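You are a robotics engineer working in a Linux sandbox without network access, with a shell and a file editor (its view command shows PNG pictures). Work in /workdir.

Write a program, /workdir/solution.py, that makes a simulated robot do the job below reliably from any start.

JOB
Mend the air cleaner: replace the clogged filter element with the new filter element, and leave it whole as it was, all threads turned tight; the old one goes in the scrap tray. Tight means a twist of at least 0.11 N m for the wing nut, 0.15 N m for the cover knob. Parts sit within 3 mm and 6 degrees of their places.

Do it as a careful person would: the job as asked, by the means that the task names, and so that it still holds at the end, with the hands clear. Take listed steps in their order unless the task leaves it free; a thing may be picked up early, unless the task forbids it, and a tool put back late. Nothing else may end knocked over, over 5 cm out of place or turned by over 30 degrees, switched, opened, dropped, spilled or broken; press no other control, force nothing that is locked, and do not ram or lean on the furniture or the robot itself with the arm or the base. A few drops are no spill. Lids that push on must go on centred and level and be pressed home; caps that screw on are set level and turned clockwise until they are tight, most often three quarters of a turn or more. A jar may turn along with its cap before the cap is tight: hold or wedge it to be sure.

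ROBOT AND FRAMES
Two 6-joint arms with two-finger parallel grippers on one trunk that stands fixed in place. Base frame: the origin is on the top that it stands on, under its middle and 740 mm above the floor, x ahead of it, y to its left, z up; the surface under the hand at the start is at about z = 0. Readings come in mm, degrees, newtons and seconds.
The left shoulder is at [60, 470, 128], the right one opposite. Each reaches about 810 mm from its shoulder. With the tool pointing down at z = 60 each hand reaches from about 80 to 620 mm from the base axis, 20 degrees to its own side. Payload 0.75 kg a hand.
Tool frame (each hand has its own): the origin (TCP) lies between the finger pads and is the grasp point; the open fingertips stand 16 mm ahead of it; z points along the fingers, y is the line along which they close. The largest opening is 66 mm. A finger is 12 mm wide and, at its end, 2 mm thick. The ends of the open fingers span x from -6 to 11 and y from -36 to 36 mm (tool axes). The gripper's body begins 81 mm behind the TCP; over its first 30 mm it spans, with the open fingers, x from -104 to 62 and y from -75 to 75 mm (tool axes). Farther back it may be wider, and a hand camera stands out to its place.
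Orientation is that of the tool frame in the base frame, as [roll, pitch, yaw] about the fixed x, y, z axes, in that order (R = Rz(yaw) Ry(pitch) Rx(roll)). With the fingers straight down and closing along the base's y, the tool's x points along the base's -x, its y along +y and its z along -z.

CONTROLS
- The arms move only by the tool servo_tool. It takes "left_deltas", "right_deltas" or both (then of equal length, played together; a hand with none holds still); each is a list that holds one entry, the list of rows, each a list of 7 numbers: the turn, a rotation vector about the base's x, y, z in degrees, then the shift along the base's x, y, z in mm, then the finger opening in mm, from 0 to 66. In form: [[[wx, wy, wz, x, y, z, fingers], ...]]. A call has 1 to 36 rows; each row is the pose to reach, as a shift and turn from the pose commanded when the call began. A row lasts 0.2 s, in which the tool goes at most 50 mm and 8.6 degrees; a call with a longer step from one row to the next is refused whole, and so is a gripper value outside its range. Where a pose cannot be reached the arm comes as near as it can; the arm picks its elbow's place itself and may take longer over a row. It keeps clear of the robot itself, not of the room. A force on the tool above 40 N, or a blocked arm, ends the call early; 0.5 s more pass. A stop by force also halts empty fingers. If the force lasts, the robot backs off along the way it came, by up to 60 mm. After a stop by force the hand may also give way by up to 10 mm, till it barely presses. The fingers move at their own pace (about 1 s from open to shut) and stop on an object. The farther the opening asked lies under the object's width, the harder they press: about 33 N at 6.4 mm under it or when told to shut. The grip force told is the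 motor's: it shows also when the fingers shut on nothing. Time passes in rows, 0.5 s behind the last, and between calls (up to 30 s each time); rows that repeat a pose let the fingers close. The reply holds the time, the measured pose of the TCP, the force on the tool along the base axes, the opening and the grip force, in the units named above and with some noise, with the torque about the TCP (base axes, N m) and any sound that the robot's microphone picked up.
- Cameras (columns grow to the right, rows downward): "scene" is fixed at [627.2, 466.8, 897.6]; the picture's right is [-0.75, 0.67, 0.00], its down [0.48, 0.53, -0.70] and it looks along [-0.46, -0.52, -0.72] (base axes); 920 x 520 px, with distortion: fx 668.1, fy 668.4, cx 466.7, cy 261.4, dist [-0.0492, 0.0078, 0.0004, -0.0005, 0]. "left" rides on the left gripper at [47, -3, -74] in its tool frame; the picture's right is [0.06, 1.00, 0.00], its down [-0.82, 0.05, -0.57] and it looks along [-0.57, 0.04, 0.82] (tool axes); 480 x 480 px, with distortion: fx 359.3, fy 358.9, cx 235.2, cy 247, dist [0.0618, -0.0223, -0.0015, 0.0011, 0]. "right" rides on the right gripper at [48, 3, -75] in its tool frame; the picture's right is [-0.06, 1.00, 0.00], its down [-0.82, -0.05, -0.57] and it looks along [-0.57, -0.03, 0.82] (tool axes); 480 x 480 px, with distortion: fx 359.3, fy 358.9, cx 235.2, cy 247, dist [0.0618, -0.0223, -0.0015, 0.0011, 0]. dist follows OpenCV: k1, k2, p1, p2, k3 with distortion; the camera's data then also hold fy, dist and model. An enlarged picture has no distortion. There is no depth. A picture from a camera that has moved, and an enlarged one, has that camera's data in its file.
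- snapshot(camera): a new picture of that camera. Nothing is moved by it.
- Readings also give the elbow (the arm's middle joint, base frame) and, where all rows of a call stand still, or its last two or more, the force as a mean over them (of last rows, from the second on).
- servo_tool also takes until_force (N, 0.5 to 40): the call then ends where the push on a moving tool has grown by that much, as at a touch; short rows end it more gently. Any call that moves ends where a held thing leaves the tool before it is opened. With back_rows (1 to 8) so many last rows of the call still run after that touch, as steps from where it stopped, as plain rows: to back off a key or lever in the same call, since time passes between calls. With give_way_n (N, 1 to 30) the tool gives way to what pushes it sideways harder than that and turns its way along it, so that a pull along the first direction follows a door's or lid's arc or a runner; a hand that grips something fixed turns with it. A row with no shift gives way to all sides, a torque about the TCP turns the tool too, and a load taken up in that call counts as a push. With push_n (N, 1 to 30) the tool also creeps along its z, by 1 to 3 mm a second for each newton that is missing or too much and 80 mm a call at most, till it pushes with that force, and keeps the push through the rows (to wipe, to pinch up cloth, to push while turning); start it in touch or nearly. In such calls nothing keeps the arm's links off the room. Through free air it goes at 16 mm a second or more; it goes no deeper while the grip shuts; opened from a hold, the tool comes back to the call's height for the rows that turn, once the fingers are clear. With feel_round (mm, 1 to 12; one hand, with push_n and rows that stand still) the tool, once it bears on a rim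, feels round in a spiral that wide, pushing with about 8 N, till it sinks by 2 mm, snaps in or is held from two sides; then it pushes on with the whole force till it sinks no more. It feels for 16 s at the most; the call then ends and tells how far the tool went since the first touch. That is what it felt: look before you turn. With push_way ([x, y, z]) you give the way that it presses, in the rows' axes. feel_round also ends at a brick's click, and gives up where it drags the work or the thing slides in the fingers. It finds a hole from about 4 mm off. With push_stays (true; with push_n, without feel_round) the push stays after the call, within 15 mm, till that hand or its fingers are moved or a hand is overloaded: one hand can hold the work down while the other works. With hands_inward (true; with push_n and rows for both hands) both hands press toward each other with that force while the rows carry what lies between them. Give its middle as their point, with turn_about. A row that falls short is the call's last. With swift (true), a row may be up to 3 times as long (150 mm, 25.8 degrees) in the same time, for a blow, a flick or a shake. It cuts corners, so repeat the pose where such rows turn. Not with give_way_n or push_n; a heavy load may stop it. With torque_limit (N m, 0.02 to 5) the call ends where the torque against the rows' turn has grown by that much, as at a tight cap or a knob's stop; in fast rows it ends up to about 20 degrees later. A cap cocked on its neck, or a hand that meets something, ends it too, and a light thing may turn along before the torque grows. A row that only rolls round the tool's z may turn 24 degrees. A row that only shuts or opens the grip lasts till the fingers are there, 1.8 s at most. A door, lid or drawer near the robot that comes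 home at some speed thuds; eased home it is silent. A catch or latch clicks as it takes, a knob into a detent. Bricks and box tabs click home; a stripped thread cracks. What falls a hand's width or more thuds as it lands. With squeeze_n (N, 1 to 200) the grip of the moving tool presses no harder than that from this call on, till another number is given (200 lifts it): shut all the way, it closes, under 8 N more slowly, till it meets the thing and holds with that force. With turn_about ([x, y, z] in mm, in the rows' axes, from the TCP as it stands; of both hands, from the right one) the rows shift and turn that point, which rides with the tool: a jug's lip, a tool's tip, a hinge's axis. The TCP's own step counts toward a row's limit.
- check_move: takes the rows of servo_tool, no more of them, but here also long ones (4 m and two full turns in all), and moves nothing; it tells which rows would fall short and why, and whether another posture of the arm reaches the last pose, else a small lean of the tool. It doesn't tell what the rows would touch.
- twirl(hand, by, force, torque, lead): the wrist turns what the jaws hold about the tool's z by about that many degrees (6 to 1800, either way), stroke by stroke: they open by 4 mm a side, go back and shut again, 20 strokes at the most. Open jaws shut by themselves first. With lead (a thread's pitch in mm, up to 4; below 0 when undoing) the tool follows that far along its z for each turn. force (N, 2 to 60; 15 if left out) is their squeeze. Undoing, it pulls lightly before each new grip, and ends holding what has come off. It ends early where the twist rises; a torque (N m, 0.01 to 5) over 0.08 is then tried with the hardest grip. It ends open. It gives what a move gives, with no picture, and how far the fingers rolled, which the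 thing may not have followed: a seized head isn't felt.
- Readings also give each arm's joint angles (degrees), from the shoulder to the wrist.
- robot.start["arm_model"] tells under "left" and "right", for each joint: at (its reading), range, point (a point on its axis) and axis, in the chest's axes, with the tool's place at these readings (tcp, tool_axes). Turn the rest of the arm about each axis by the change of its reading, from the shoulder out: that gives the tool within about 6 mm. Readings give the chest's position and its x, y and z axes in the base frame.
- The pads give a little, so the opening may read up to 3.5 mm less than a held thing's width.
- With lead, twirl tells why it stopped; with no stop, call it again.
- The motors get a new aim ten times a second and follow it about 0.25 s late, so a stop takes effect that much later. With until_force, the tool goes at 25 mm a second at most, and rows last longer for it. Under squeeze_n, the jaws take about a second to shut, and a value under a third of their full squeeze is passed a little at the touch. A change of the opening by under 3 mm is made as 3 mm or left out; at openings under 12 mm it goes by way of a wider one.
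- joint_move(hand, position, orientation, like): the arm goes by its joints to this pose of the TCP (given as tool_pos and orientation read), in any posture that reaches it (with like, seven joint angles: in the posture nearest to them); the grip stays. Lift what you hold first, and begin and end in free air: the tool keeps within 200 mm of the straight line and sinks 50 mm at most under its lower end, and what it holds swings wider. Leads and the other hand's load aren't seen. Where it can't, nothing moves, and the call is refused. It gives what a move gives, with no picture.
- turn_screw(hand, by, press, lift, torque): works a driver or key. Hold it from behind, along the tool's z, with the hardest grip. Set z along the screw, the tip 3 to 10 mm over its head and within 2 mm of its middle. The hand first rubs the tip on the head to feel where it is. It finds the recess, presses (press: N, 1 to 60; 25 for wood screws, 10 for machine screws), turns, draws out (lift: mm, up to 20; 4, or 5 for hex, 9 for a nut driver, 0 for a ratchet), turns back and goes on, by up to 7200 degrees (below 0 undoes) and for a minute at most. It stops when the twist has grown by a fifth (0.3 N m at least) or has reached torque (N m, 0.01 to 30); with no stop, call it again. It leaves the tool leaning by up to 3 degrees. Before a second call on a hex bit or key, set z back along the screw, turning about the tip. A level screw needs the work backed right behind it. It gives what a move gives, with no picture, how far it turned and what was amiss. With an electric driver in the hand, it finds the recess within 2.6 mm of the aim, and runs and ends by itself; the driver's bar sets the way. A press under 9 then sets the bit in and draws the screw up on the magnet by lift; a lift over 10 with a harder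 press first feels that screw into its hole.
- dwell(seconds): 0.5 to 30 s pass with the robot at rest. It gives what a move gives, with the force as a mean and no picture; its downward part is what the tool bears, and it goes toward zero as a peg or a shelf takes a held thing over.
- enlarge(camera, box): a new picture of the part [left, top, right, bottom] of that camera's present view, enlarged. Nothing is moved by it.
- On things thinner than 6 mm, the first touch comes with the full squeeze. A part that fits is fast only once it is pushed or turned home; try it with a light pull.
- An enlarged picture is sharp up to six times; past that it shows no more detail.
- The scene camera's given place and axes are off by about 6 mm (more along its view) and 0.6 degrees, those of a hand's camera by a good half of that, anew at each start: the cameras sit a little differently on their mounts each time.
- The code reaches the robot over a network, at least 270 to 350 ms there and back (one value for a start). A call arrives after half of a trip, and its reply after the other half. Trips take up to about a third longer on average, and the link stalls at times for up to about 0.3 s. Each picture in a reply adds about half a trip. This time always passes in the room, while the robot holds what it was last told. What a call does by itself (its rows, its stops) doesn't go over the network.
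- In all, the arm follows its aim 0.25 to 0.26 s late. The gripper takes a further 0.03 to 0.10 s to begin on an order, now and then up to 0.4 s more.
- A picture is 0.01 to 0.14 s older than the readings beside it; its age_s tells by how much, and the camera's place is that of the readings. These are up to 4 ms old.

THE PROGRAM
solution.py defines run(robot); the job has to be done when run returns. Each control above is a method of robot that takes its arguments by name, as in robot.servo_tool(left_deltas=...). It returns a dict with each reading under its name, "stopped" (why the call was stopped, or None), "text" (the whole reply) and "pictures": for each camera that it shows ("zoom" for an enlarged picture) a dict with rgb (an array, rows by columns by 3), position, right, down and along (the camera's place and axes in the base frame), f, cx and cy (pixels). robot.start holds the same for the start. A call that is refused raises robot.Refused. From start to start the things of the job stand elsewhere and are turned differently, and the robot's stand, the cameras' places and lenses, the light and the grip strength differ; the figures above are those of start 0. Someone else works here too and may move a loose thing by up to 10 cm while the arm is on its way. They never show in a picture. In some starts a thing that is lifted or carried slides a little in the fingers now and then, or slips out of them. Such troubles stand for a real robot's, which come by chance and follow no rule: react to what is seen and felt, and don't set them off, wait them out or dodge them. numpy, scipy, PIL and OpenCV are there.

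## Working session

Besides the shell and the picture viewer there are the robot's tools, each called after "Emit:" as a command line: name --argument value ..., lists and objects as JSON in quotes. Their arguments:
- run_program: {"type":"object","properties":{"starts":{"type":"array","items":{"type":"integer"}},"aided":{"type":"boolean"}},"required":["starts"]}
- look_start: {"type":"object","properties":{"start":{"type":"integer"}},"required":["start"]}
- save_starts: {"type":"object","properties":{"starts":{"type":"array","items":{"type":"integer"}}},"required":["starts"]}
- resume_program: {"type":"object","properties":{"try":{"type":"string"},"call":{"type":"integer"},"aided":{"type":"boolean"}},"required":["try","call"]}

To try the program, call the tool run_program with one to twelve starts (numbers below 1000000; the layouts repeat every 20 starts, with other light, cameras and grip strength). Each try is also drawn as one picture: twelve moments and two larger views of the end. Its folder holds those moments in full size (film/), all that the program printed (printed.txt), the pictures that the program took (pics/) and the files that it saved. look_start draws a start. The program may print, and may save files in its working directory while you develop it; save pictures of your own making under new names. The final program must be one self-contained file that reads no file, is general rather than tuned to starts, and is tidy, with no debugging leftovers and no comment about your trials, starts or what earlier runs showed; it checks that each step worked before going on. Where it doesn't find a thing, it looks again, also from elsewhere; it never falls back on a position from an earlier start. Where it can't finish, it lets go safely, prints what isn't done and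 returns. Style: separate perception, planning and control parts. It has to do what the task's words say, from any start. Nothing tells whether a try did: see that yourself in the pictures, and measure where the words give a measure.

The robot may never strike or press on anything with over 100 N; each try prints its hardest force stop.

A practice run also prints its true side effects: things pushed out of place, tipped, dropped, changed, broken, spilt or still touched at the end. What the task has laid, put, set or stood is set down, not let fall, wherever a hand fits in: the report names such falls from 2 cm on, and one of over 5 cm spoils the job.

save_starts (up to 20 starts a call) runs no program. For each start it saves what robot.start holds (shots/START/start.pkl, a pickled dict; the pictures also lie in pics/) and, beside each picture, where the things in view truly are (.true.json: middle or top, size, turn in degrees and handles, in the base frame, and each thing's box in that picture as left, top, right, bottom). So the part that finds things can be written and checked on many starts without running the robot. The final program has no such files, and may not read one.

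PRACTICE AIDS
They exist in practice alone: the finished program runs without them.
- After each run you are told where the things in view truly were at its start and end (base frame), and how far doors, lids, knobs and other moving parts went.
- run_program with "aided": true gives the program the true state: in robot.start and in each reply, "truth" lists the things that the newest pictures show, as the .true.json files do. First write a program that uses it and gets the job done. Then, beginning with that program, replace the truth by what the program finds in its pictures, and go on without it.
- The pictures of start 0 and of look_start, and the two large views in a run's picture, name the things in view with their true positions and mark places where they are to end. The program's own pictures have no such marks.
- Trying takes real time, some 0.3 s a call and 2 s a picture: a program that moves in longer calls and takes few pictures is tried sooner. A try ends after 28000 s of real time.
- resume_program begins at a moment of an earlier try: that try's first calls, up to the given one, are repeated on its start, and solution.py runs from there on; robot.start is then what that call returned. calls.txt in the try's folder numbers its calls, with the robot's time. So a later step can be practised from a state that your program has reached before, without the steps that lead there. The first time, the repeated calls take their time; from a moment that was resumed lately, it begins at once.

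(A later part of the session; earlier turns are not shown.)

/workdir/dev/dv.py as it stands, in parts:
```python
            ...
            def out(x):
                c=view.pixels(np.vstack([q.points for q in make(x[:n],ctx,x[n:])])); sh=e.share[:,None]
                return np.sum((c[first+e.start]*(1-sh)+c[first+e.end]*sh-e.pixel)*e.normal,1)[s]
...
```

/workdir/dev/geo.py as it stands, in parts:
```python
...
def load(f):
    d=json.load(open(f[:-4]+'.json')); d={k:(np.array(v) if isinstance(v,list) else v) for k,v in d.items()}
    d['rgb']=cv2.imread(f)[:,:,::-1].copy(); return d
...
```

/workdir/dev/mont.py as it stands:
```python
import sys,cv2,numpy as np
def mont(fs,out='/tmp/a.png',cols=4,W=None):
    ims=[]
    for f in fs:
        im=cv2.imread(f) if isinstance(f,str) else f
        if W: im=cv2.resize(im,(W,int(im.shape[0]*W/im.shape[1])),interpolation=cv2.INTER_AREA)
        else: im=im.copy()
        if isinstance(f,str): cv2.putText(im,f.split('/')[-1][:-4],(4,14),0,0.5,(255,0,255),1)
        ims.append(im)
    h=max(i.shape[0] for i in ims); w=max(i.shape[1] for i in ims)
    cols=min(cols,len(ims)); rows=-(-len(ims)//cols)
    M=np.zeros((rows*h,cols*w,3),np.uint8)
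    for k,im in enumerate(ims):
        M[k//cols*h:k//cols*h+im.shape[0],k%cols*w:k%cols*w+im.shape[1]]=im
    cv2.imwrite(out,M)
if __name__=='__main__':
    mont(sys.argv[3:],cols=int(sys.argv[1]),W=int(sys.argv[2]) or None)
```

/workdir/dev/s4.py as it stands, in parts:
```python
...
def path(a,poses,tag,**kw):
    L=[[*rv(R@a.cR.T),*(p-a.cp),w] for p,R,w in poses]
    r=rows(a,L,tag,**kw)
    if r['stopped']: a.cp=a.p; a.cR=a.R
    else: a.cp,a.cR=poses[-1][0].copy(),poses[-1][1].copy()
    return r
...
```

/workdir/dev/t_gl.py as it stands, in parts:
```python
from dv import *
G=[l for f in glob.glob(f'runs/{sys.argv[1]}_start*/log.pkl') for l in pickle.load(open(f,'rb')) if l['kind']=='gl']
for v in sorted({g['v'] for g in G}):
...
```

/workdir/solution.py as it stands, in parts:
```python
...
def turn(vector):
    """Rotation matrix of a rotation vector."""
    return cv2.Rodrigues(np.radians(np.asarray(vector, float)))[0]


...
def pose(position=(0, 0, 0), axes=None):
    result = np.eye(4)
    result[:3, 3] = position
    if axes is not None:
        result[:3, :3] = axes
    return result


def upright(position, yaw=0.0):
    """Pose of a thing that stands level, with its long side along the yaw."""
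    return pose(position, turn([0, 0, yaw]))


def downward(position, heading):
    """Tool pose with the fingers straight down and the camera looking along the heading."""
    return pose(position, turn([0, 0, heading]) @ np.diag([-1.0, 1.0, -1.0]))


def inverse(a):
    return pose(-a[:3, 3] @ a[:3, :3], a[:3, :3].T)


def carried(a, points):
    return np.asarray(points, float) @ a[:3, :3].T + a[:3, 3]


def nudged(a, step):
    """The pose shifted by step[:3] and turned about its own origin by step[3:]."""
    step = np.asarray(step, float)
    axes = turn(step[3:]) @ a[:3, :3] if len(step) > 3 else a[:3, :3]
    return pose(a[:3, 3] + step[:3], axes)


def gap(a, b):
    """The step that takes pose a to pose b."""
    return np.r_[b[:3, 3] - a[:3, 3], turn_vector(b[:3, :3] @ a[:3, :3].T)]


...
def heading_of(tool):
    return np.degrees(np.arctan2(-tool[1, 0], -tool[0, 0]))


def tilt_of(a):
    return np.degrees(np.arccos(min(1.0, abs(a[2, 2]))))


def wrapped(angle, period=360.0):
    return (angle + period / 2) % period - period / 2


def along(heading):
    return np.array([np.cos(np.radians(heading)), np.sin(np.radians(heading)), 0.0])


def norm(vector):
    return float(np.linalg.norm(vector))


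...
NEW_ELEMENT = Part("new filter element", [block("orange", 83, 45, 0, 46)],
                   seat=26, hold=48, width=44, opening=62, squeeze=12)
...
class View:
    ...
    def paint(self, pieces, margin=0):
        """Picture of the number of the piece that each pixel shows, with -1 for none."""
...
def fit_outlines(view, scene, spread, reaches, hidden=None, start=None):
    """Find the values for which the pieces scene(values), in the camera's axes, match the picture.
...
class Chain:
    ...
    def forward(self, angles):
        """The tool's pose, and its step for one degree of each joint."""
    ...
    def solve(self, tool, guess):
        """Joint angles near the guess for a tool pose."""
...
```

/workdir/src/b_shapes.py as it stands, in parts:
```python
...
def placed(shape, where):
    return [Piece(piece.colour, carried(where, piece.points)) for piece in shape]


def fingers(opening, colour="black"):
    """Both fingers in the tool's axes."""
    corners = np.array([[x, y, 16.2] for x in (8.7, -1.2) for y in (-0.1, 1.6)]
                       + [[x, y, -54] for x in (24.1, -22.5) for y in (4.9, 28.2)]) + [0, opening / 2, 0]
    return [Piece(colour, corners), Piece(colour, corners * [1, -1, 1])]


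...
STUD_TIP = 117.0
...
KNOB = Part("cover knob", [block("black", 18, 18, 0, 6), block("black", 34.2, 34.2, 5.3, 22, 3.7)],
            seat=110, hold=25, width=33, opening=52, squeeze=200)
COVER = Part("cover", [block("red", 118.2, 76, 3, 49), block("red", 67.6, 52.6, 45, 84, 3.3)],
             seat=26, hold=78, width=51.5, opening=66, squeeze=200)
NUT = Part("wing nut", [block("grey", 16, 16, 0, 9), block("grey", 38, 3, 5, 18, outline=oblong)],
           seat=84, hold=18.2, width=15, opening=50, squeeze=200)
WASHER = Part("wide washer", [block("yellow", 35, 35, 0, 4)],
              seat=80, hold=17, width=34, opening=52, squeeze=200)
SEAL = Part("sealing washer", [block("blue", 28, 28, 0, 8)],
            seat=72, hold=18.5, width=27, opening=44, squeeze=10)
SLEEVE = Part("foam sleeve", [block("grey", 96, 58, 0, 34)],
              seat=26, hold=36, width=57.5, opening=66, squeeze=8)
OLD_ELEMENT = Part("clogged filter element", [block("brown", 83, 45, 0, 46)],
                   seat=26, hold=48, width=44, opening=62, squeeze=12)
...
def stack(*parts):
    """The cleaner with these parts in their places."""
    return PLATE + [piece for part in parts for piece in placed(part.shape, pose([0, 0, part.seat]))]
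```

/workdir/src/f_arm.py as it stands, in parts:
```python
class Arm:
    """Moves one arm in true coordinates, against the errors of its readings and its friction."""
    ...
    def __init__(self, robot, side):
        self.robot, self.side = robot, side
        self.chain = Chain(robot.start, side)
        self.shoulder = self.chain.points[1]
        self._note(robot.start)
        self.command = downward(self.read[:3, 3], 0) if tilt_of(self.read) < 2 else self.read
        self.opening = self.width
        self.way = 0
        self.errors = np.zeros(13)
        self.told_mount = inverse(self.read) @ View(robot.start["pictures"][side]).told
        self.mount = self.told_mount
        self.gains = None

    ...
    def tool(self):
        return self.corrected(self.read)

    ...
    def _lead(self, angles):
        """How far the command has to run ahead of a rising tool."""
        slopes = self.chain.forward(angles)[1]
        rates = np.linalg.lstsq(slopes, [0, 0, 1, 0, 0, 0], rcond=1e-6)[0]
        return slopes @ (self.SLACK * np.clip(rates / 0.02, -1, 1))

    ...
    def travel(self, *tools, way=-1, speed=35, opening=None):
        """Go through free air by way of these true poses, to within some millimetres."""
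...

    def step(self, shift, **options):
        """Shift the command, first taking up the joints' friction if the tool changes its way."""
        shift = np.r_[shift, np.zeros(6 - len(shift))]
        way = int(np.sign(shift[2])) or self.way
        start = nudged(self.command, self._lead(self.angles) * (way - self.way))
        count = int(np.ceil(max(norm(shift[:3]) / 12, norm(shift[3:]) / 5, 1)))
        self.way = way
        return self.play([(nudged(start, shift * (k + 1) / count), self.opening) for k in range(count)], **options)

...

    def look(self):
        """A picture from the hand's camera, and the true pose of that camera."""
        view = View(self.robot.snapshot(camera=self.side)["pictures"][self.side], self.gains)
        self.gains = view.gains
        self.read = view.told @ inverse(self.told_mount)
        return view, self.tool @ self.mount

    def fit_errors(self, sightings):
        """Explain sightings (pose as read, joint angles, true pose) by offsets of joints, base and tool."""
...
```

View /workdir/runs/016_start4/film.png

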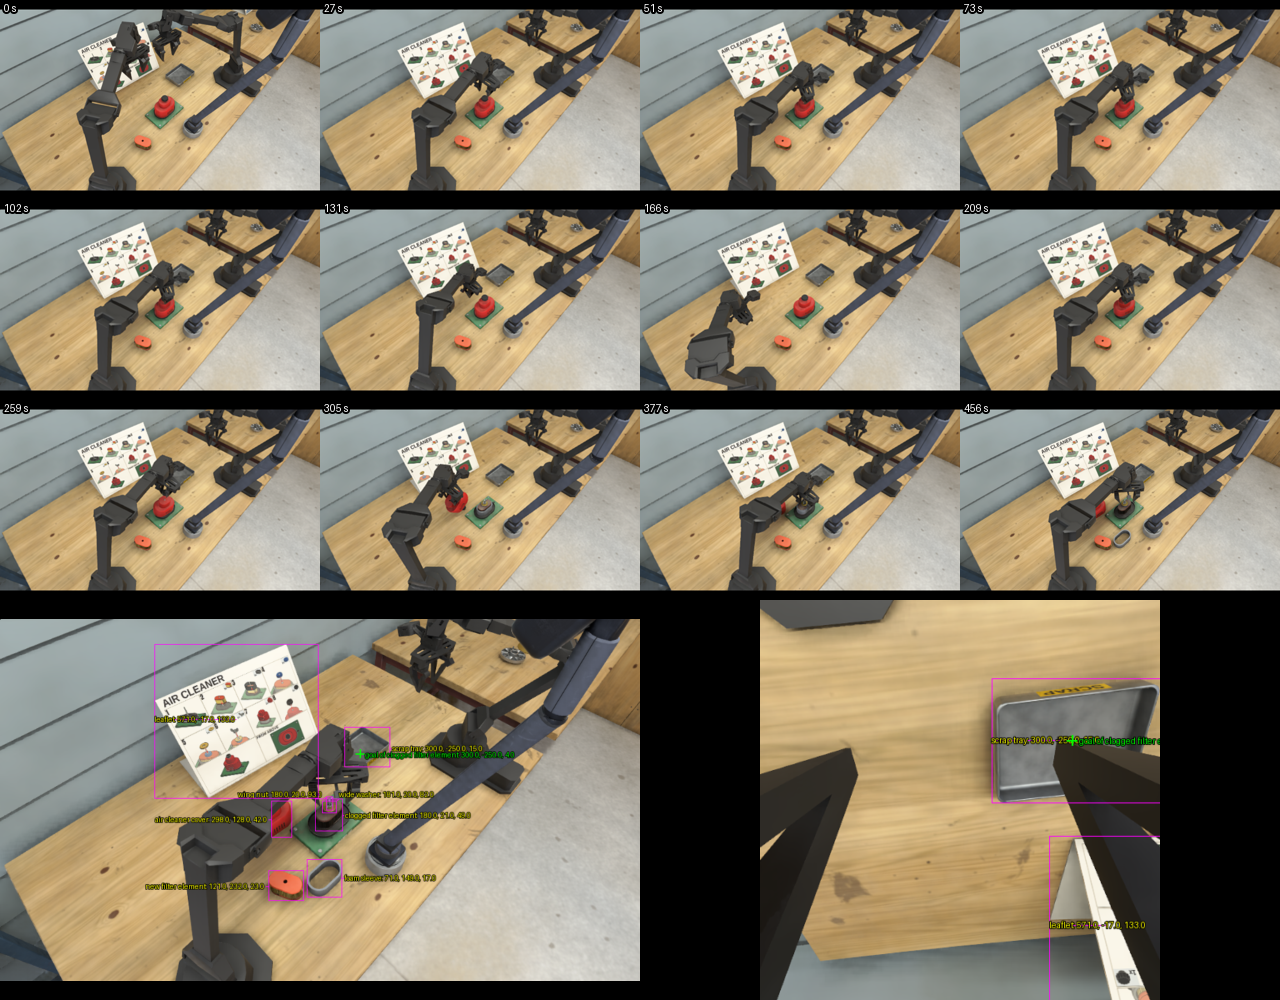

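```bash
cd /workdir; head -12 runs/016_start4/calls.txt | cut -c1-150; ls runs/016_start4 | head; cat dev/build.sh; python3 - <<'E'
import re
s=open('src/f_arm.py').read()
old=s[s.index('    def step(self'):s.index('    def look(self)')]
new='''    def _resting(self, way):
        """The command under which the tool stays where it is, on the point of rising (1) or sinking (-1)."""
        return nudged(self.read, self._lead(self.angles) * way - self.chain.forward(self.angles)[1] @ self.SAG)

    def relax(self):
        """Stop pushing on whatever the hand touches."""
        self.way = 0
        self.play([(self._resting(0), self.opening)])

    def step(self, shift):
        """Shift the command, first taking up the joints' friction if the tool changes its way."""
        shift = np.r_[shift, np.zeros(6 - len(shift))]
        way = int(np.sign(shift[2])) or self.way
        start = self.command if way == self.way else self._resting(way)
        count = int(np.ceil(max(norm(shift[:3]) / 12, norm(shift[3:]) / 5, 1)))
        self.way = way
        return self.play([(nudged(start, shift * (k + 1) / count), self.opening) for k in range(count)])

    def resistance(self):
        """The force against the present rise or descent, beyond the friction of the joints."""
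        return -self.way * self.force[2] - np.median(self.drag[self.way])

    def glide(self, target, longest=8.0, steer=True, force=6.0, level=False):
        """Rise or sink to a true pose in steps that each make up for the sideways error of the last.

        Returns how far short of the target's height the tool was held up by that force, or 0.
        """
        way = int(np.sign(target[2, 3] - self.tool[2, 3]))
        for count in range(60):
            error = gap(self.tool, target)
            left = error[2] * way
            if left < 0.6:
                return 0.0
            if count and self.resistance() > force:
                break
            length = min(longest, max(0.6 * left, min(left, 2.0)))
            sideways = np.clip(error[:2], -4, 4) if steer else np.zeros(2)
            if not self.step(np.r_[sideways, way * length, error[3:] * (level and count == 0)]):
                break
        return abs(target[2, 3] - self.tool[2, 3])

    def _note_drag(self):
        self.drag[self.way] = self.drag[self.way][-4:] + [-self.way * self.force[2]]

    def hover(self, target, height, opening=None):
        """Come down to a height over the target, with the hand set true, ready to glide."""
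        self.travel(nudged(target, [0, 0, height + 14]), opening=opening)
        self.step([0, 0, -7])
        self._note_drag()
        error = gap(self.tool, nudged(target, [0, 0, height]))
        self.step(np.r_[error[:2], min(error[2], -4), error[3:]])
        self._note_drag()

    def rise(self, z):
        """Go straight up through free air."""
        if z > self.tool[2, 3] + 6:
            self.step([0, 0, z - self.tool[2, 3]])
            self._note_drag()

    def grip(self, opening, squeeze=200):
        self.play([(self.command, opening)], squeeze_n=squeeze)

    def roll_rows(self, start, angle, opening, rise=0.0, pace=22.0):
        """Rows that turn the tool about the middle of its pads, anticlockwise as seen from above."""
        count = int(np.ceil(abs(angle) / pace))
        pads = pose([PAD_MIDDLE, 0, 0])
        return [(nudged(start @ pads @ pose(axes=turn([0, 0, -angle * k / count])) @ inverse(pads),
                        [0, 0, rise * k / count]), opening) for k in range(1, count + 1)]

'''
s=s.replace(old,new).replace("        self.way = 0\n        self.errors","        self.way = 0\n        self.drag = {1: [6.0], 0: [0.0], -1: [4.0]}\n        self.errors")
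open('src/f_arm.py','w').write(s)
s=open('src/b_shapes.py').read()
s=s.replace("def fingers(opening","PAD_MIDDLE = 3.0\n\n\ndef fingers(opening").replace("seat=110, hold=25","seat=110, hold=19")
open('src/b_shapes.py','w').write(s)
E
cat > dev/hook.py <<'E'


# ---- dev hook ----
import pickle as _pk, sys as _sys
np.set_printoptions(precision=2, suppress=True, linewidth=200)
LOG=[]; _F=open('dev.txt','w'); RESUME=None
def say(*a):
    print(' '.join(' '.join(str(x).split()) for x in a),file=_F,flush=True)
class Spy:
    def __init__(s,robot):
        s.r=robot; s.start=robot.start; s.Refused=robot.Refused; s.n=0; s.t=0; s.old=[]
        if RESUME:
            import glob
            rec=_pk.load(open(glob.glob('/workdir/runs/%s*/replies.pkl'%RESUME[0])[0],'rb')); s.start=rec[0]; s.old=rec[1:RESUME[1]+1]
        s.rec=[s.start]; s.truth=s.start.get('truth',[]); s.known={t['name']:t for t in s.truth}; SPY[:]=[s]
    def __getattr__(s,name):
        def f(**kw):
            r=s.old[s.n] if s.n<len(s.old) else getattr(s.r,name)(**kw)
            s.n+=1; s.rec.append(r)
            if 'truth' in r and r.get('pictures'): s.truth=r['truth']; s.known.update({t['name']:t for t in s.truth})
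            s.t=r.get('time',s.t); s.last=r
            return r
        return f
SPY=[]
def truth(robot,name):
    for t in robot.known.values():
        if name in t['name']: return t
def tr(robot,*names):
    for t in robot.truth:
        if any(n in t['name'] for n in names): say('   TRUE',t['name'],t.get('centre'),'yaw',t['yaw'],'tilt',t.get('tilt'),t.get('foot_top_z'))
_play=Arm.play
def play(s,rows,**o):
    ok=_play(s,rows,**o); T=s.tool; f=_sys._getframe(1); st=[]
    while f and len(st)<4 and f.f_code.co_name not in('run','<module>'):
        if f.f_code.co_name!='step': st.append(f.f_code.co_name)
        f=f.f_back
    snd=[l for l in s.robot.last['text'].split('\n') if l and not l.startswith(('left_','right_','chest','time','stops so','stopped')) and 'joints allow' not in l]
    say(s.robot.n,'t%.0f'%s.robot.t,s.side[0],'<'.join(st[:3]),np.round(carried(T,[PAD_MIDDLE,0,0]),1),'h%.0f'%heading_of(T),'tl%.1f'%tilt_of(T),'lag',np.round((s.command-s.read)[:3,3]).astype(int),'F',np.round(s.force).astype(int),'Tz',s.torque[2],'w',s.width,(s.stopped or '')[:110],snd or '')
    return ok
Arm.play=play
_look=Arm.look
def look(s):
    v,c=_look(s); f=_sys._getframe(1)
    LOG.append(dict(n=s.robot.n,side=s.side,truth=s.robot.last.get('truth'),camera=c,mount=s.mount,tool=s.tool,read=s.read,width=s.width,by=f.f_code.co_name,tag=TAG[0],gains=v.gains))
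    return v,c
TAG=['']
Arm.look=look
def save(): _pk.dump(LOG,open('log.pkl','wb')); _pk.dump(SPY[0].rec,open('replies.pkl','wb'))
E
cat > dev/x5.py <<'E'
def calibrate(a,C,H,sg):
    S=[]
    for k,(h,d,z) in enumerate(((H,90,215),(H+25*sg,180,180),(H-25*sg,170,180),(H-65*sg,40,190),(H+70*sg,25,185),(H,20,172))):
        a.travel(downward(C[:3,3]-along(h)*d+[0,0,z],h),way=0); v,cam=a.look()
        if k==0:
            f=fit_outlines(v,lambda x:placed(fingers(a.width),inverse(nudged(a.told_mount,x))),[3,3,3,.3,.3,.3],(25,25,12,6,3,2)); a.mount=nudged(a.told_mount,f.values); say('mount',f)
        hid=v.paint(placed(fingers(a.width),inverse(a.mount)),3)>=0; T=a.tool
        f=fit_outlines(v,lambda x:placed(stack(COVER,KNOB),inverse(nudged(T,x)@a.mount)@C),[10,10,10,3,3,3],(50,40,30,20,12,6,3,2)[0 if k==0 else 3:],hid)
        S.append((a.read,a.chain.solve(a.read,a.angles),nudged(T,f.values))); a.fit_errors(S); say('sight',f,a.errors)
def run(robot):
    robot=Spy(robot)
    try:
        C=upright(truth(robot,'cover')['centre'][:2]+[0],90); N=truth(robot,'new')
        sg=1 if N['centre'][1]>0 else -1; H=-90*sg; c=C[:3,3]
        a=Arm(robot,'left' if sg>0 else 'right'); b=Arm(robot,'right' if sg>0 else 'left')
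        b.travel(downward([200,-sg*380,250],0),way=0); a.travel(downward([220,sg*330,250],0),way=0)
        calibrate(a,C,H,sg)
        spots={KNOB.name:(120,40),NUT.name:(110,110),WASHER.name:(110,180),SEAL.name:(35,150),COVER.name:(120,300),SLEEVE.name:(-110,125),OLD_ELEMENT.name:(40,260)}
        def spot(p): return c+[spots[p.name][0],spots[p.name][1]*sg,0]
        def at(p,z,h=H): return downward(np.array(p)+[0,0,z],h)@pose([-PAD_MIDDLE,0,0])
        def see(t,*n): TAG[0]=t; a.look(); tr(robot,*n)
        def park(p,tag):
            a.rise(132+p.hold); see('held '+p.name,tag)
            a.travel(at(spot(p),132+p.hold)); a.hover(at(spot(p),p.hold),30); see('held '+p.name,tag); r=a.glide(at(spot(p),p.hold-5),force=4); say('down',r,a.tool[2,3]-p.hold)
            a.relax(); a.grip(p.opening); a.rise(a.tool[2,3]+50); see('parked '+p.name,tag); a.rise(130)
            a.travel(at(spot(p)-along(H+30*sg)*40,125,H+30*sg),opening=66); see('parked '+p.name); a.rise(165)
        def unscrew(p,tag,pitch,first):
            lo,hi=(-90,90)
            a.hover(at(c,p.seat+p.hold),max(35,122+16-p.seat-p.hold),p.opening); see('over '+p.name)
            turned=0
            for k in range(24):
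                a.glide(at(c,p.seat+p.hold+pitch*turned/360,lo)); a.grip(0)
                if k in(0,6): see('on '+p.name)
                a.play(a.roll_rows(a.command,180,0,pitch/2)); turned+=180
                if k>=first:
                    T=a.tool; r=a.glide(nudged(T,[0,0,5]),longest=2,steer=False); say('pull',turned,r); see('pull '+p.name,tag)
                    if r==0: break
                a.relax()
                a.play([(a.command,p.opening)]+a.roll_rows(a.command,-180,p.opening)); a.rise(a.tool[2,3]+9)
            a.glide(at(c,STUD_TIP+8+p.hold,hi)); a.travel(at(c,132+p.hold))
        unscrew(KNOB,'knob',1,9); park(KNOB,'knob')
        def off(p,tag):
            a.travel(at(c,165),opening=p.opening); a.hover(at(c,p.seat+p.hold),max(30,122+16-p.seat-p.hold),p.opening); see('over '+p.name)
            say('glide',a.glide(at(c,p.seat+p.hold))); a.grip(0,p.squeeze); see('on '+p.name)
            say('lift',a.glide(at(c,STUD_TIP+8+p.hold),longest=8,force=9)); park(p,tag)
        off(COVER,'cleaner cover'); a.travel(at(c,165))
        unscrew(NUT,'wing',1.25,7); park(NUT,'wing')
        off(WASHER,'wide'); off(SEAL,'seal'); off(SLEEVE,'foam'); off(OLD_ELEMENT,'clog')
        for h,d,z in ((H,0,150),(H,60,170),(H+50*sg,30,160)):
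            a.travel(at(c-along(h)*d,z,h)); see('bare')
    finally: save()
E
sh dev/build.sh dev/hook.py dev/x5.py; python3 -m py_compile solution.py
```

```text
1 2.5 s servo_tool
2 4.8 s servo_tool
3 8.1 s servo_tool
4 8.4 s snapshot
5 10.4 s servo_tool
6 10.7 s snapshot
7 13.2 s servo_tool
8 13.6 s snapshot
9 15.9 s servo_tool
10 16.3 s snapshot
11 21.1 s servo_tool
12 21.4 s snapshot
calls.txt
dev.txt
film
film.png
log.pkl
pics
printed.txt
solution.py
cd /workdir; cat src/[a-y]_*.py "$@" > solution.py
```

Emit:
run_program --starts '[4]' --aided true

```text
start 4: the program ran to its end; ended at 681 s after 508 calls; force stops 0; side effects: none; picture: runs/017_start4/film.png
truly, at the start (base frame, mm): new filter element middle [121.0, 232.0, 23.0], turned 24.0 degrees; air cleaner cover middle [180.0, 20.0, 68.0], turned -90.0 degrees; cover knob middle [180.0, 20.0, 121.0], turned -90.0 degrees; scrap top [300.0, -250.0, 4.0], turned -90.0 degrees; scrap tray middle [300.0, -250.0, 15.0], turned -90.0 degrees; leaflet middle [571.0, -17.0, 133.0], turned -96.0 degrees
truly, at the end (base frame, mm): new filter element middle [121.0, 232.0, 23.0], turned 24.0 degrees; foam sleeve middle [70.0, 145.0, 17.0], turned -90.0 degrees; sealing washer middle [216.0, 170.0, 4.0], turned -90.0 degrees; wing nut middle [291.0, 127.0, 9.0], turned -113.0 degrees; cover knob middle [302.0, 59.0, 11.0], turned 111.0 degrees; clogged filter element middle [219.0, 280.0, 23.0], turned -90.0 degrees; scrap top [300.0, -250.0, 4.0], turned -90.0 degrees; scrap tray middle [300.0, -250.0, 15.0], turned -90.0 degrees; leaflet middle [571.0, -17.0, 133.0], turned -96.0 degrees
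```

```bash
cd /workdir; grep -nE "^(pull|down|lift|glide|TRUE)" runs/017_start4/dev.txt | cut -c1-110; grep -E " l unscrew " runs/017_start4/dev.txt | cut -c1-120 | awk 'NR%2==1'
```

```text
93:pull 1800 5.018347319060581
94:TRUE cover knob [180.0, 20.0, 126.0] yaw -86.0 tilt 0 [115.0, 137.0]
103:pull 1980 4.917470965429999
104:TRUE cover knob [180.0, 20.0, 127.0] yaw 98.0 tilt 0 [116.0, 138.0]
114:pull 2160 0.0
115:TRUE cover knob [180.0, 21.0, 132.0] yaw -81.0 tilt 1 [120.0, 143.0]
121:TRUE cover knob [180.0, 20.0, 144.0] yaw 111.0 tilt 4 [132.0, 157.0]
126:TRUE cover knob [300.0, 58.0, 43.0] yaw 111.0 tilt 3 [30.0, 55.0]
132:down 3.860095351700288 -1.1399046482997122
136:TRUE cover knob [302.0, 59.0, 11.0] yaw 111.0 tilt 0 [0.0, 22.0]
149:glide 0.0
164:lift 0.0
166:TRUE air cleaner cover [179.0, 21.0, 175.0] yaw -91.0 tilt 0 [133.0, 217.0]
171:TRUE air cleaner cover [301.0, 320.0, 72.0] yaw -90.0 tilt 0 [29.0, 114.0]
177:down 4.408225348008571 -0.5917746519914289
181:TRUE air cleaner cover [301.0, 321.0, 42.0] yaw -90.0 tilt 0 [0.0, 84.0]
246:pull 1440 4.868657941764525
247:TRUE wing nut [180.0, 20.0, 98.0] yaw -123.0 tilt 0 [89.0, 107.0]
256:pull 1620 4.849364737146686
257:TRUE wing nut [180.0, 20.0, 99.0] yaw 56.0 tilt 0 [89.0, 108.0]
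266:pull 1800 4.6998921092420005
267:TRUE wing nut [180.0, 20.0, 99.0] yaw -125.0 tilt 0 [90.0, 108.0]
277:pull 1980 4.852649488790064
278:TRUE wing nut [180.0, 20.0, 100.0] yaw 53.0 tilt 0 [91.0, 109.0]
287:pull 2160 4.935529021776844
288:TRUE wing nut [180.0, 20.0, 100.0] yaw -129.0 tilt 0 [91.0, 109.0]
298:pull 2340 0.0
299:TRUE wing nut [179.0, 21.0, 106.0] yaw 49.0 tilt 1 [97.0, 115.0]
304:TRUE wing nut [179.0, 18.0, 146.0] yaw -113.0 tilt 3 [136.0, 156.0]
309:TRUE wing nut [290.0, 127.0, 43.0] yaw -113.0 tilt 1 [33.0, 52.0]
315:down 1.885130281327534 -3.114869718672466
319:TRUE wing nut [291.0, 127.0, 9.0] yaw -113.0 tilt 0 [0.0, 18.0]
334:glide 0.0
344:lift 0.0
346:TRUE wide washer [180.0, 19.0, 137.0] yaw -91.0 tilt 0 [135.0, 139.0]
351:TRUE wide washer [291.0, 199.0, 35.0] yaw -90.0 tilt 1 [33.0, 37.0]
357:down 3.2143948885692044 -1.7856051114307956
361:TRUE wide washer [289.0, 201.0, 2.0] yaw -91.0 tilt 0 [0.0, 4.0]
376:glide 0.0
386:lift 0.0
388:TRUE sealing washer [179.0, 19.0, 136.0] yaw -91.0 tilt 1 [132.0, 141.0]
393:TRUE sealing washer [216.0, 169.0, 35.0] yaw -90.0 tilt 0 [31.0, 39.0]
399:down 3.354658741650745 -1.645341258349255
403:TRUE sealing washer [216.0, 170.0, 4.0] yaw -90.0 tilt 0 [0.0, 8.0]
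421:glide 0.0
436:lift 0.0
438:TRUE foam sleeve [179.0, 20.0, 149.0] yaw -91.0 tilt 0 [132.0, 166.0]
443:TRUE foam sleeve [71.0, 144.0, 45.0] yaw -90.0 tilt 1 [27.0, 62.0]
448:down 6.116424239930296 1.1164242399302964
452:TRUE foam sleeve [70.0, 145.0, 17.0] yaw -90.0 tilt 0 [0.0, 34.0]
470:glide 0.0
486:lift 0.0
488:TRUE clogged filter element [179.0, 18.0, 158.0] yaw -91.0 tilt 0 [134.0, 181.0]
493:TRUE clogged filter element [220.0, 278.0, 55.0] yaw -90.0 tilt 1 [32.0, 79.0]
499:down 3.0272771687896665 -1.9727228312103335
503:TRUE clogged filter element [219.0, 280.0, 23.0] yaw -90.0 tilt 0 [0.0, 46.0]
27 t41 l unscrew [177.8 18.5 128.2] h90 tl0.6 lag [ 2 2 -3] F [ 4 -15 8] Tz 0.03 w 34.5  
35 t53 l unscrew [178.2 18.3 128.5] h89 tl0.6 lag [ 1 1 -5] F [ 4 -14 8] Tz 0.02 w 34.5  
42 t65 l unscrew [178.1 17.7 128.8] h88 tl0.8 lag [ 1 2 -2] F [ 4 -15 6] Tz -0.01 w 34.5  
48 t76 l unscrew [178.1 16.3 130.6] h87 tl0.9 lag [ 1 5 -2] F [ 4 -19 2] Tz -0.02 w 34.4  
55 t88 l unscrew [178. 17.5 129.9] h87 tl1.1 lag [ 3 2 -2] F [ 3 -12 3] Tz 0.0 w 34.4  
63 t100 l unscrew [177.9 18. 129.9] h85 tl1.4 lag [ 3 2 -3] F [ 3 -13 8] Tz 0.01 w 34.4  
72 t113 l unscrew [178. 18.5 130.8] h84 tl1.8 lag [ 4 2 -3] F [ 3 -15 8] Tz -0.01 w 34.4  
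80 t126 l unscrew [178. 18.6 129.5] h83 tl2.1 lag [ 3 1 -2] F [ 3 -14 7] Tz -0.04 w 34.3  
87 t138 l unscrew [177.7 16.3 127.6] h82 tl2.6 lag [4 3 1] F [ 5 -22 4] Tz -0.03 w 33.5  
93 t148 l unscrew [177.7 16.5 132.1] h81 tl2.6 lag [ 2 4 -2] F [ 5 -22 7] Tz 0.0 w 33.3  
102 t161 l unscrew [178. 17.5 132.7] h79 tl2.5 lag [ 3 3 -2] F [ 5 -19 7] Tz 0.0 w 32.5  
111 t174 l unscrew [178. 17.9 134.2] h78 tl2.5 lag [ 2 2 -3] F [ 3 -14 8] Tz -0.01 w 32.1  
198 t282 l unscrew [179.6 20.7 103.9] h-90 tl0.1 lag [ 1 -5 0] F [-3 10 -2] Tz 0.02 w 50.5  
205 t294 l unscrew [179.3 18.7 106.7] h-91 tl0.4 lag [ 1 -5 0] F [0 3 0] Tz 0.04 w 50.5  
212 t306 l unscrew [178.9 17. 104.7] h-93 tl0.7 lag [ 1 -5 0] F [-2 9 -1] Tz 0.0 w 50.3  
219 t318 l unscrew [178.1 18.4 104.8] h-94 tl0.4 lag [ 2 -5 0] F [-1 10 -2] Tz 0.0 w 50.3  
226 t330 l unscrew [179.2 18.6 104.7] h-96 tl0.5 lag [ 0 -6 0] F [-1 3 0] Tz 0.02 w 50.3  
233 t342 l unscrew [178. 18.4 105.1] h-97 tl0.3 lag [ 2 -6 0] F [-2 8 0] Tz 0.02 w 50.3  
241 t354 l unscrew [179.2 17.3 105.9] h-98 tl0.3 lag [ 0 -5 0] F [ 1 -1 2] Tz -0.02 w 50.3  
250 t368 l unscrew [178.5 17.7 106. ] h-100 tl0.4 lag [ 2 -5 1] F [-3 12 -2] Tz 0.02 w 50.3  
259 t382 l unscrew [178.7 18.2 107.4] h-102 tl0.7 lag [ 2 -5 0] F [-2 12 -2] Tz -0.04 w 50.3  
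268 t395 l unscrew [179.6 18.5 108.5] h-103 tl0.6 lag [ 1 -6 0] F [-2 11 -2] Tz 0.01 w 50.3  
278 t410 l unscrew [179.3 19.1 112.3] h-105 tl1.1 lag [ 1 -5 -1] F [-3 12 -1] Tz -0.04 w 50.3  
287 t423 l unscrew [178.8 17.6 111.7] h-106 tl1.0 lag [ 1 -5 -1] F [-1 7 -1] Tz 0.0 w 50.3  
```

View /workdir/runs/017_start4/film.png

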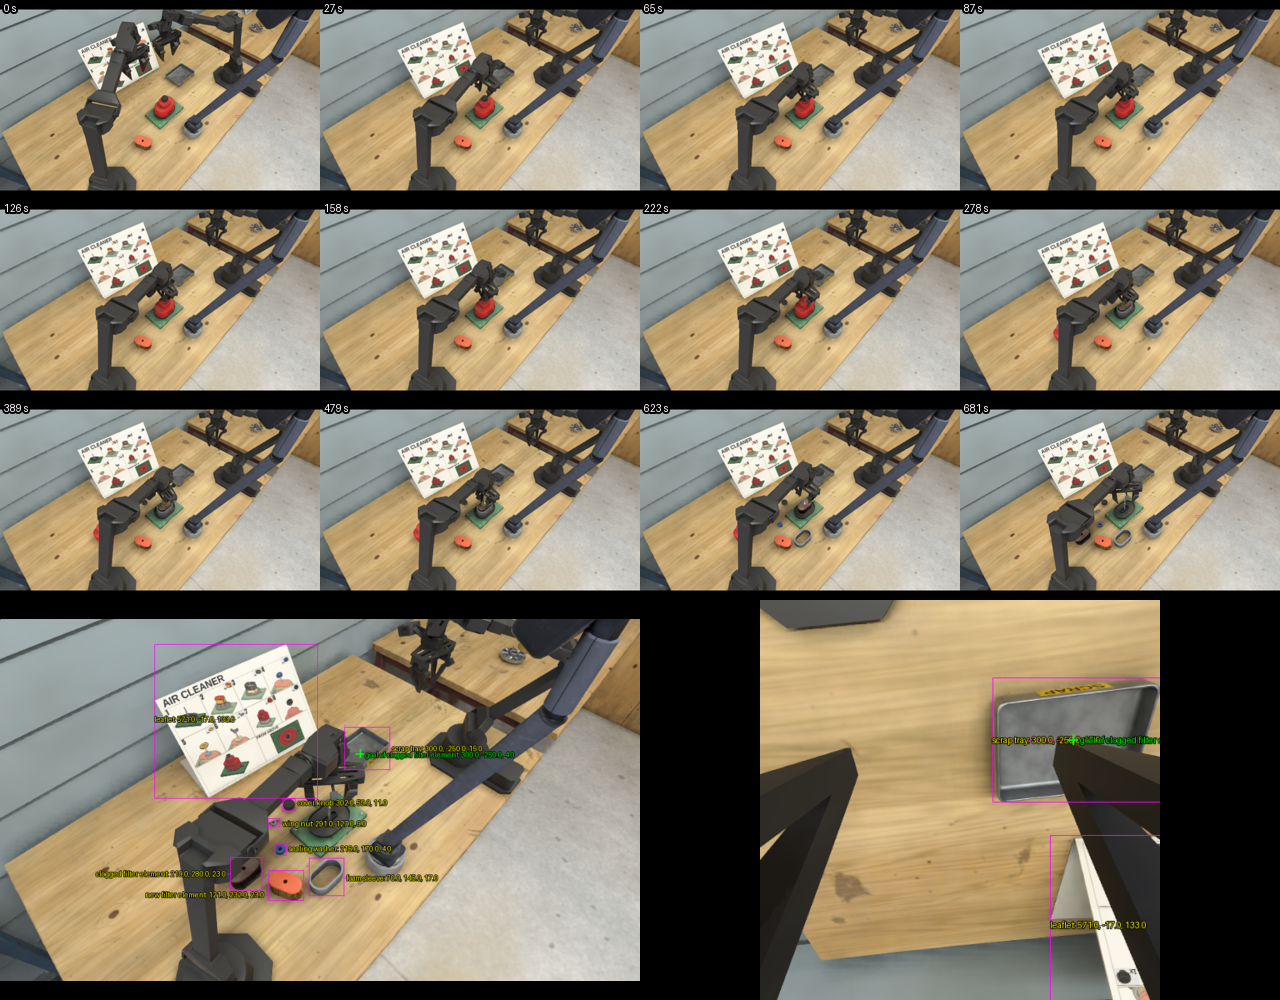

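```bash
cd /workdir
cat >> dev/dv.py <<'E'
def load(run):
    d=glob.glob('/workdir/runs/%s*'%run)[0]; L=pickle.load(open(d+'/log.pkl','rb')); R=pickle.load(open(d+'/replies.pkl','rb'))
    for e in L:
        e['pic']=R[e['n']]['pictures'][e['side']]; e['T']={t['name']:t for t in e['truth'] or []}
    return L
def sheet(ims,cols,w=None,labels=None,out='/tmp/a.png'):
    if w: ims=[cv2.resize(i,(w,int(i.shape[0]*w/i.shape[1])),interpolation=cv2.INTER_AREA if w<i.shape[1] else cv2.INTER_CUBIC) for i in ims]
    h=max(i.shape[0] for i in ims); w=max(i.shape[1] for i in ims); S=np.zeros((h*((len(ims)+cols-1)//cols),w*cols,3),np.uint8)
    for k,i in enumerate(ims):
        y,x=k//cols*h,k%cols*w; S[y:y+i.shape[0],x:x+i.shape[1]]=i
        if labels: cv2.putText(S,str(labels[k]),(x+3,y+13),0,.42,(255,255,255),1,cv2.LINE_AA)
    if os.path.exists(out): os.remove(out)
    cv2.imwrite(out,S)
def bgr(e): return np.ascontiguousarray(e['pic']['rgb'][:,:,::-1])
E
cat > /tmp/t.py <<'E'
import sys; sys.path.insert(0,'/workdir/dev')
from dv import *
L=load('017')
print([(i,e['tag']) for i,e in enumerate(L)])
S=[i for i,e in enumerate(L) if e['tag'].startswith('held')][::2]+[i for i,e in enumerate(L) if e['tag']=='bare'][:2]
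sheet([bgr(L[i]) for i in S],3,None,[str(i)+L[i]['tag'] for i in S])
E
python3 /tmp/t.py
```

```text
[(0, ''), (1, ''), (2, ''), (3, ''), (4, ''), (5, ''), (6, 'over cover knob'), (7, 'on cover knob'), (8, 'on cover knob'), (9, 'pull cover knob'), (10, 'pull cover knob'), (11, 'pull cover knob'), (12, 'held cover knob'), (13, 'held cover knob'), (14, 'parked cover knob'), (15, 'parked cover knob'), (16, 'over cover'), (17, 'on cover'), (18, 'held cover'), (19, 'held cover'), (20, 'parked cover'), (21, 'parked cover'), (22, 'over wing nut'), (23, 'on wing nut'), (24, 'on wing nut'), (25, 'pull wing nut'), (26, 'pull wing nut'), (27, 'pull wing nut'), (28, 'pull wing nut'), (29, 'pull wing nut'), (30, 'pull wing nut'), (31, 'held wing nut'), (32, 'held wing nut'), (33, 'parked wing nut'), (34, 'parked wing nut'), (35, 'over wide washer'), (36, 'on wide washer'), (37, 'held wide washer'), (38, 'held wide washer'), (39, 'parked wide washer'), (40, 'parked wide washer'), (41, 'over sealing washer'), (42, 'on sealing washer'), (43, 'held sealing washer'), (44, 'held sealing washer'), (45, 'parked sealing washer'), (46, 'parked sealing washer'), (47, 'over foam sleeve'), (48, 'on foam sleeve'), (49, 'held foam sleeve'), (50, 'held foam sleeve'), (51, 'parked foam sleeve'), (52, 'parked foam sleeve'), (53, 'over clogged filter element'), (54, 'on clogged filter element'), (55, 'held clogged filter element'), (56, 'held clogged filter element'), (57, 'parked clogged filter element'), (58, 'parked clogged filter element'), (59, 'bare'), (60, 'bare'), (61, 'bare')]
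```

View /tmp/a.png

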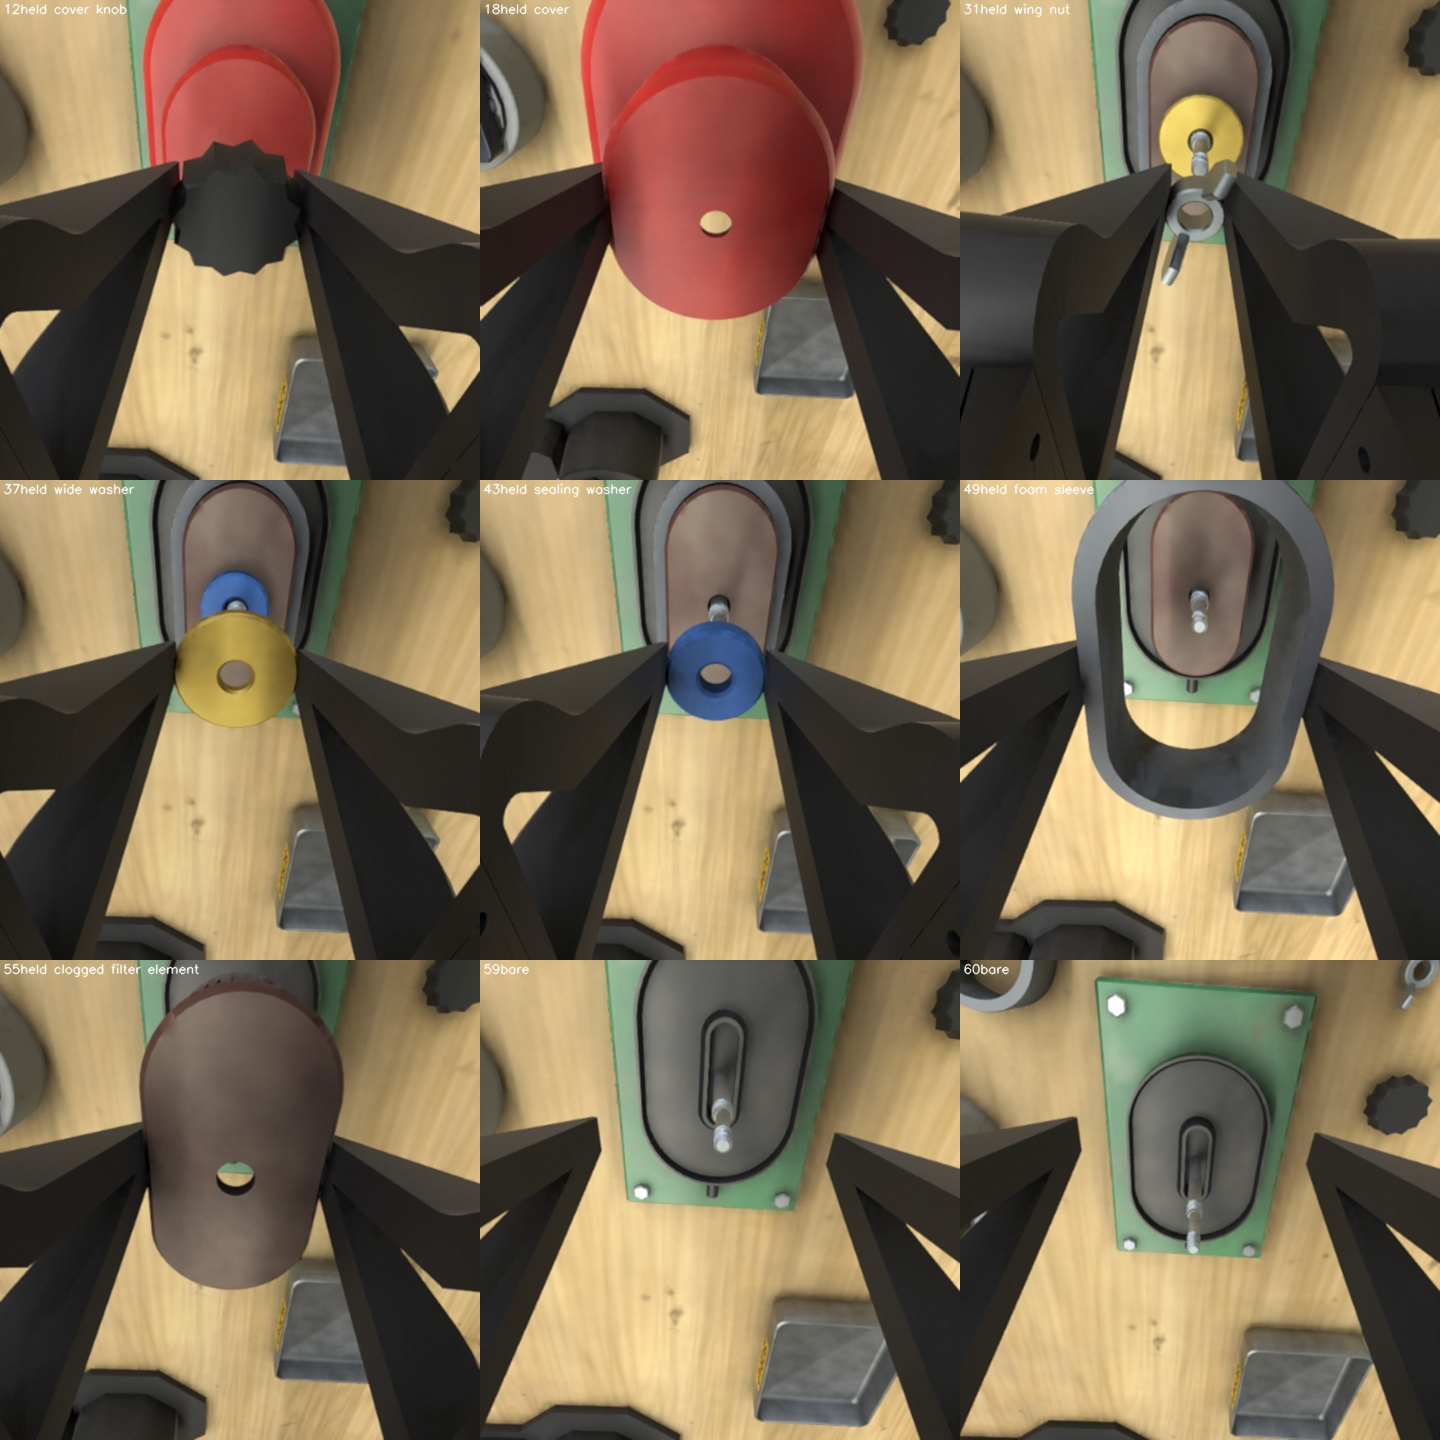

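```bash
cd /workdir; python3 - <<'E'
s=open('dev/x5.py').read()
s=s.replace("    finally: save()","""        say('=====')
        def pick(p,tag,yaw=None):
            t=truth(robot,tag); P=np.r_[t['centre'][:2],0]; h=H if yaw is None else H+wrapped(t['yaw']-H,180)
            a.rise(165); a.travel(at(P,165,h),opening=p.opening); a.hover(at(P,p.hold,h),45); see('over2 '+p.name); a.glide(at(P,p.hold,h)); a.grip(0,p.squeeze); a.rise(132+p.hold); see('held '+p.name,tag)
        def put(p,tag,extra=4):
            a.travel(at(c,140+p.hold)); a.hover(at(c,STUD_TIP+p.hold),14); see('gate '+p.name,tag)
            say('gate',a.glide(at(c,STUD_TIP+2+p.hold),longest=4),a.glide(at(c,max(STUD_TIP-6,p.seat)+p.hold),longest=2,force=4))
            r=a.glide(at(c,p.seat+p.hold-extra),longest=6,force=5); say('seat',r,a.tool[2,3]-p.hold-p.seat); see('seated '+p.name,tag)
        def leave(p,tag):
            a.relax(); a.grip(p.opening); a.glide(at(c,max(165,p.seat+p.hold+50),heading_of(a.tool)),longest=20); see('left '+p.name,tag)
        def screw(p,tag,limit):
            turned=0
            for k in range(20):
                n=a.roll_rows(a.command,-180,0,-1,pace=15)
                ok=a.play(n,torque_limit=limit); see('turn '+p.name,tag)
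                if not ok: break
                if k<2:
                    T=a.tool; r=a.glide(nudged(T,[0,0,4]),longest=2,steer=False,force=4); say('pull',r); 
                    if r==0: a.glide(nudged(T,[0,0,-4]),longest=2,force=4)
                a.relax(); z=max(p.seat+p.hold,p.seat+p.hold+6-k*.55)
                a.play([(a.command,p.opening)]+a.roll_rows(a.command,90-heading_of(a.tool),p.opening)); a.rise(z+12)
                a.glide(at(c,z,90),level=True); a.grip(0)
        for p,tag,y in ((NEW_ELEMENT,'new',1),(SLEEVE,'foam',1),(SEAL,'seal',None),(WASHER,'wide',None)):
            pick(p,tag,y); put(p,tag); leave(p,tag)
        pick(NUT,'wing',1); H0=H; H=90; at=lambda p,z,h=90: downward(np.array(p)+[0,0,z],h)@pose([-PAD_MIDDLE,0,0])
        put(NUT,'wing'); screw(NUT,'wing',0.2); leave(NUT,'wing')
    finally: save()""")
open('dev/x6.py','w').write("RESUME=('017',508)\n"+s)
E
sh dev/build.sh dev/hook.py dev/x6.py; python3 -m py_compile solution.py; tail -2 runs/017_start4/calls.txt
```

```text
507 680.5 s servo_tool
508 680.9 s snapshot
```

Emit:
resume_program --try "017_start4" --call 508 --aided true

```text
start 4: the program ran to its end; ended at 1101 s after 316 calls; force stops 0; side effects: none; picture: runs/018_start4/film.png
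truly, at the start (base frame, mm): new filter element middle [121.0, 232.0, 23.0], turned 24.0 degrees; air cleaner cover middle [180.0, 20.0, 68.0], turned -90.0 degrees; cover knob middle [180.0, 20.0, 121.0], turned -90.0 degrees; scrap top [300.0, -250.0, 4.0], turned -90.0 degrees; scrap tray middle [300.0, -250.0, 15.0], turned -90.0 degrees; leaflet middle [571.0, -17.0, 133.0], turned -96.0 degrees
truly, at the end (base frame, mm): new filter element middle [181.0, 21.0, 49.0], turned 90.0 degrees; foam sleeve middle [181.0, 20.0, 43.0], turned -90.0 degrees; wide washer middle [180.0, 20.0, 82.0], turned -146.0 degrees; air cleaner cover middle [301.0, 321.0, 42.0], turned -90.0 degrees; wing nut middle [180.0, 20.0, 93.0], turned -137.0 degrees; cover knob middle [302.0, 59.0, 11.0], turned 111.0 degrees; clogged filter element middle [219.0, 280.0, 23.0], turned -90.0 degrees; scrap top [300.0, -250.0, 4.0], turned -90.0 degrees; scrap tray middle [300.0, -250.0, 15.0], turned -90.0 degrees; leaflet middle [571.0, -17.0, 133.0], turned -96.0 degrees
```

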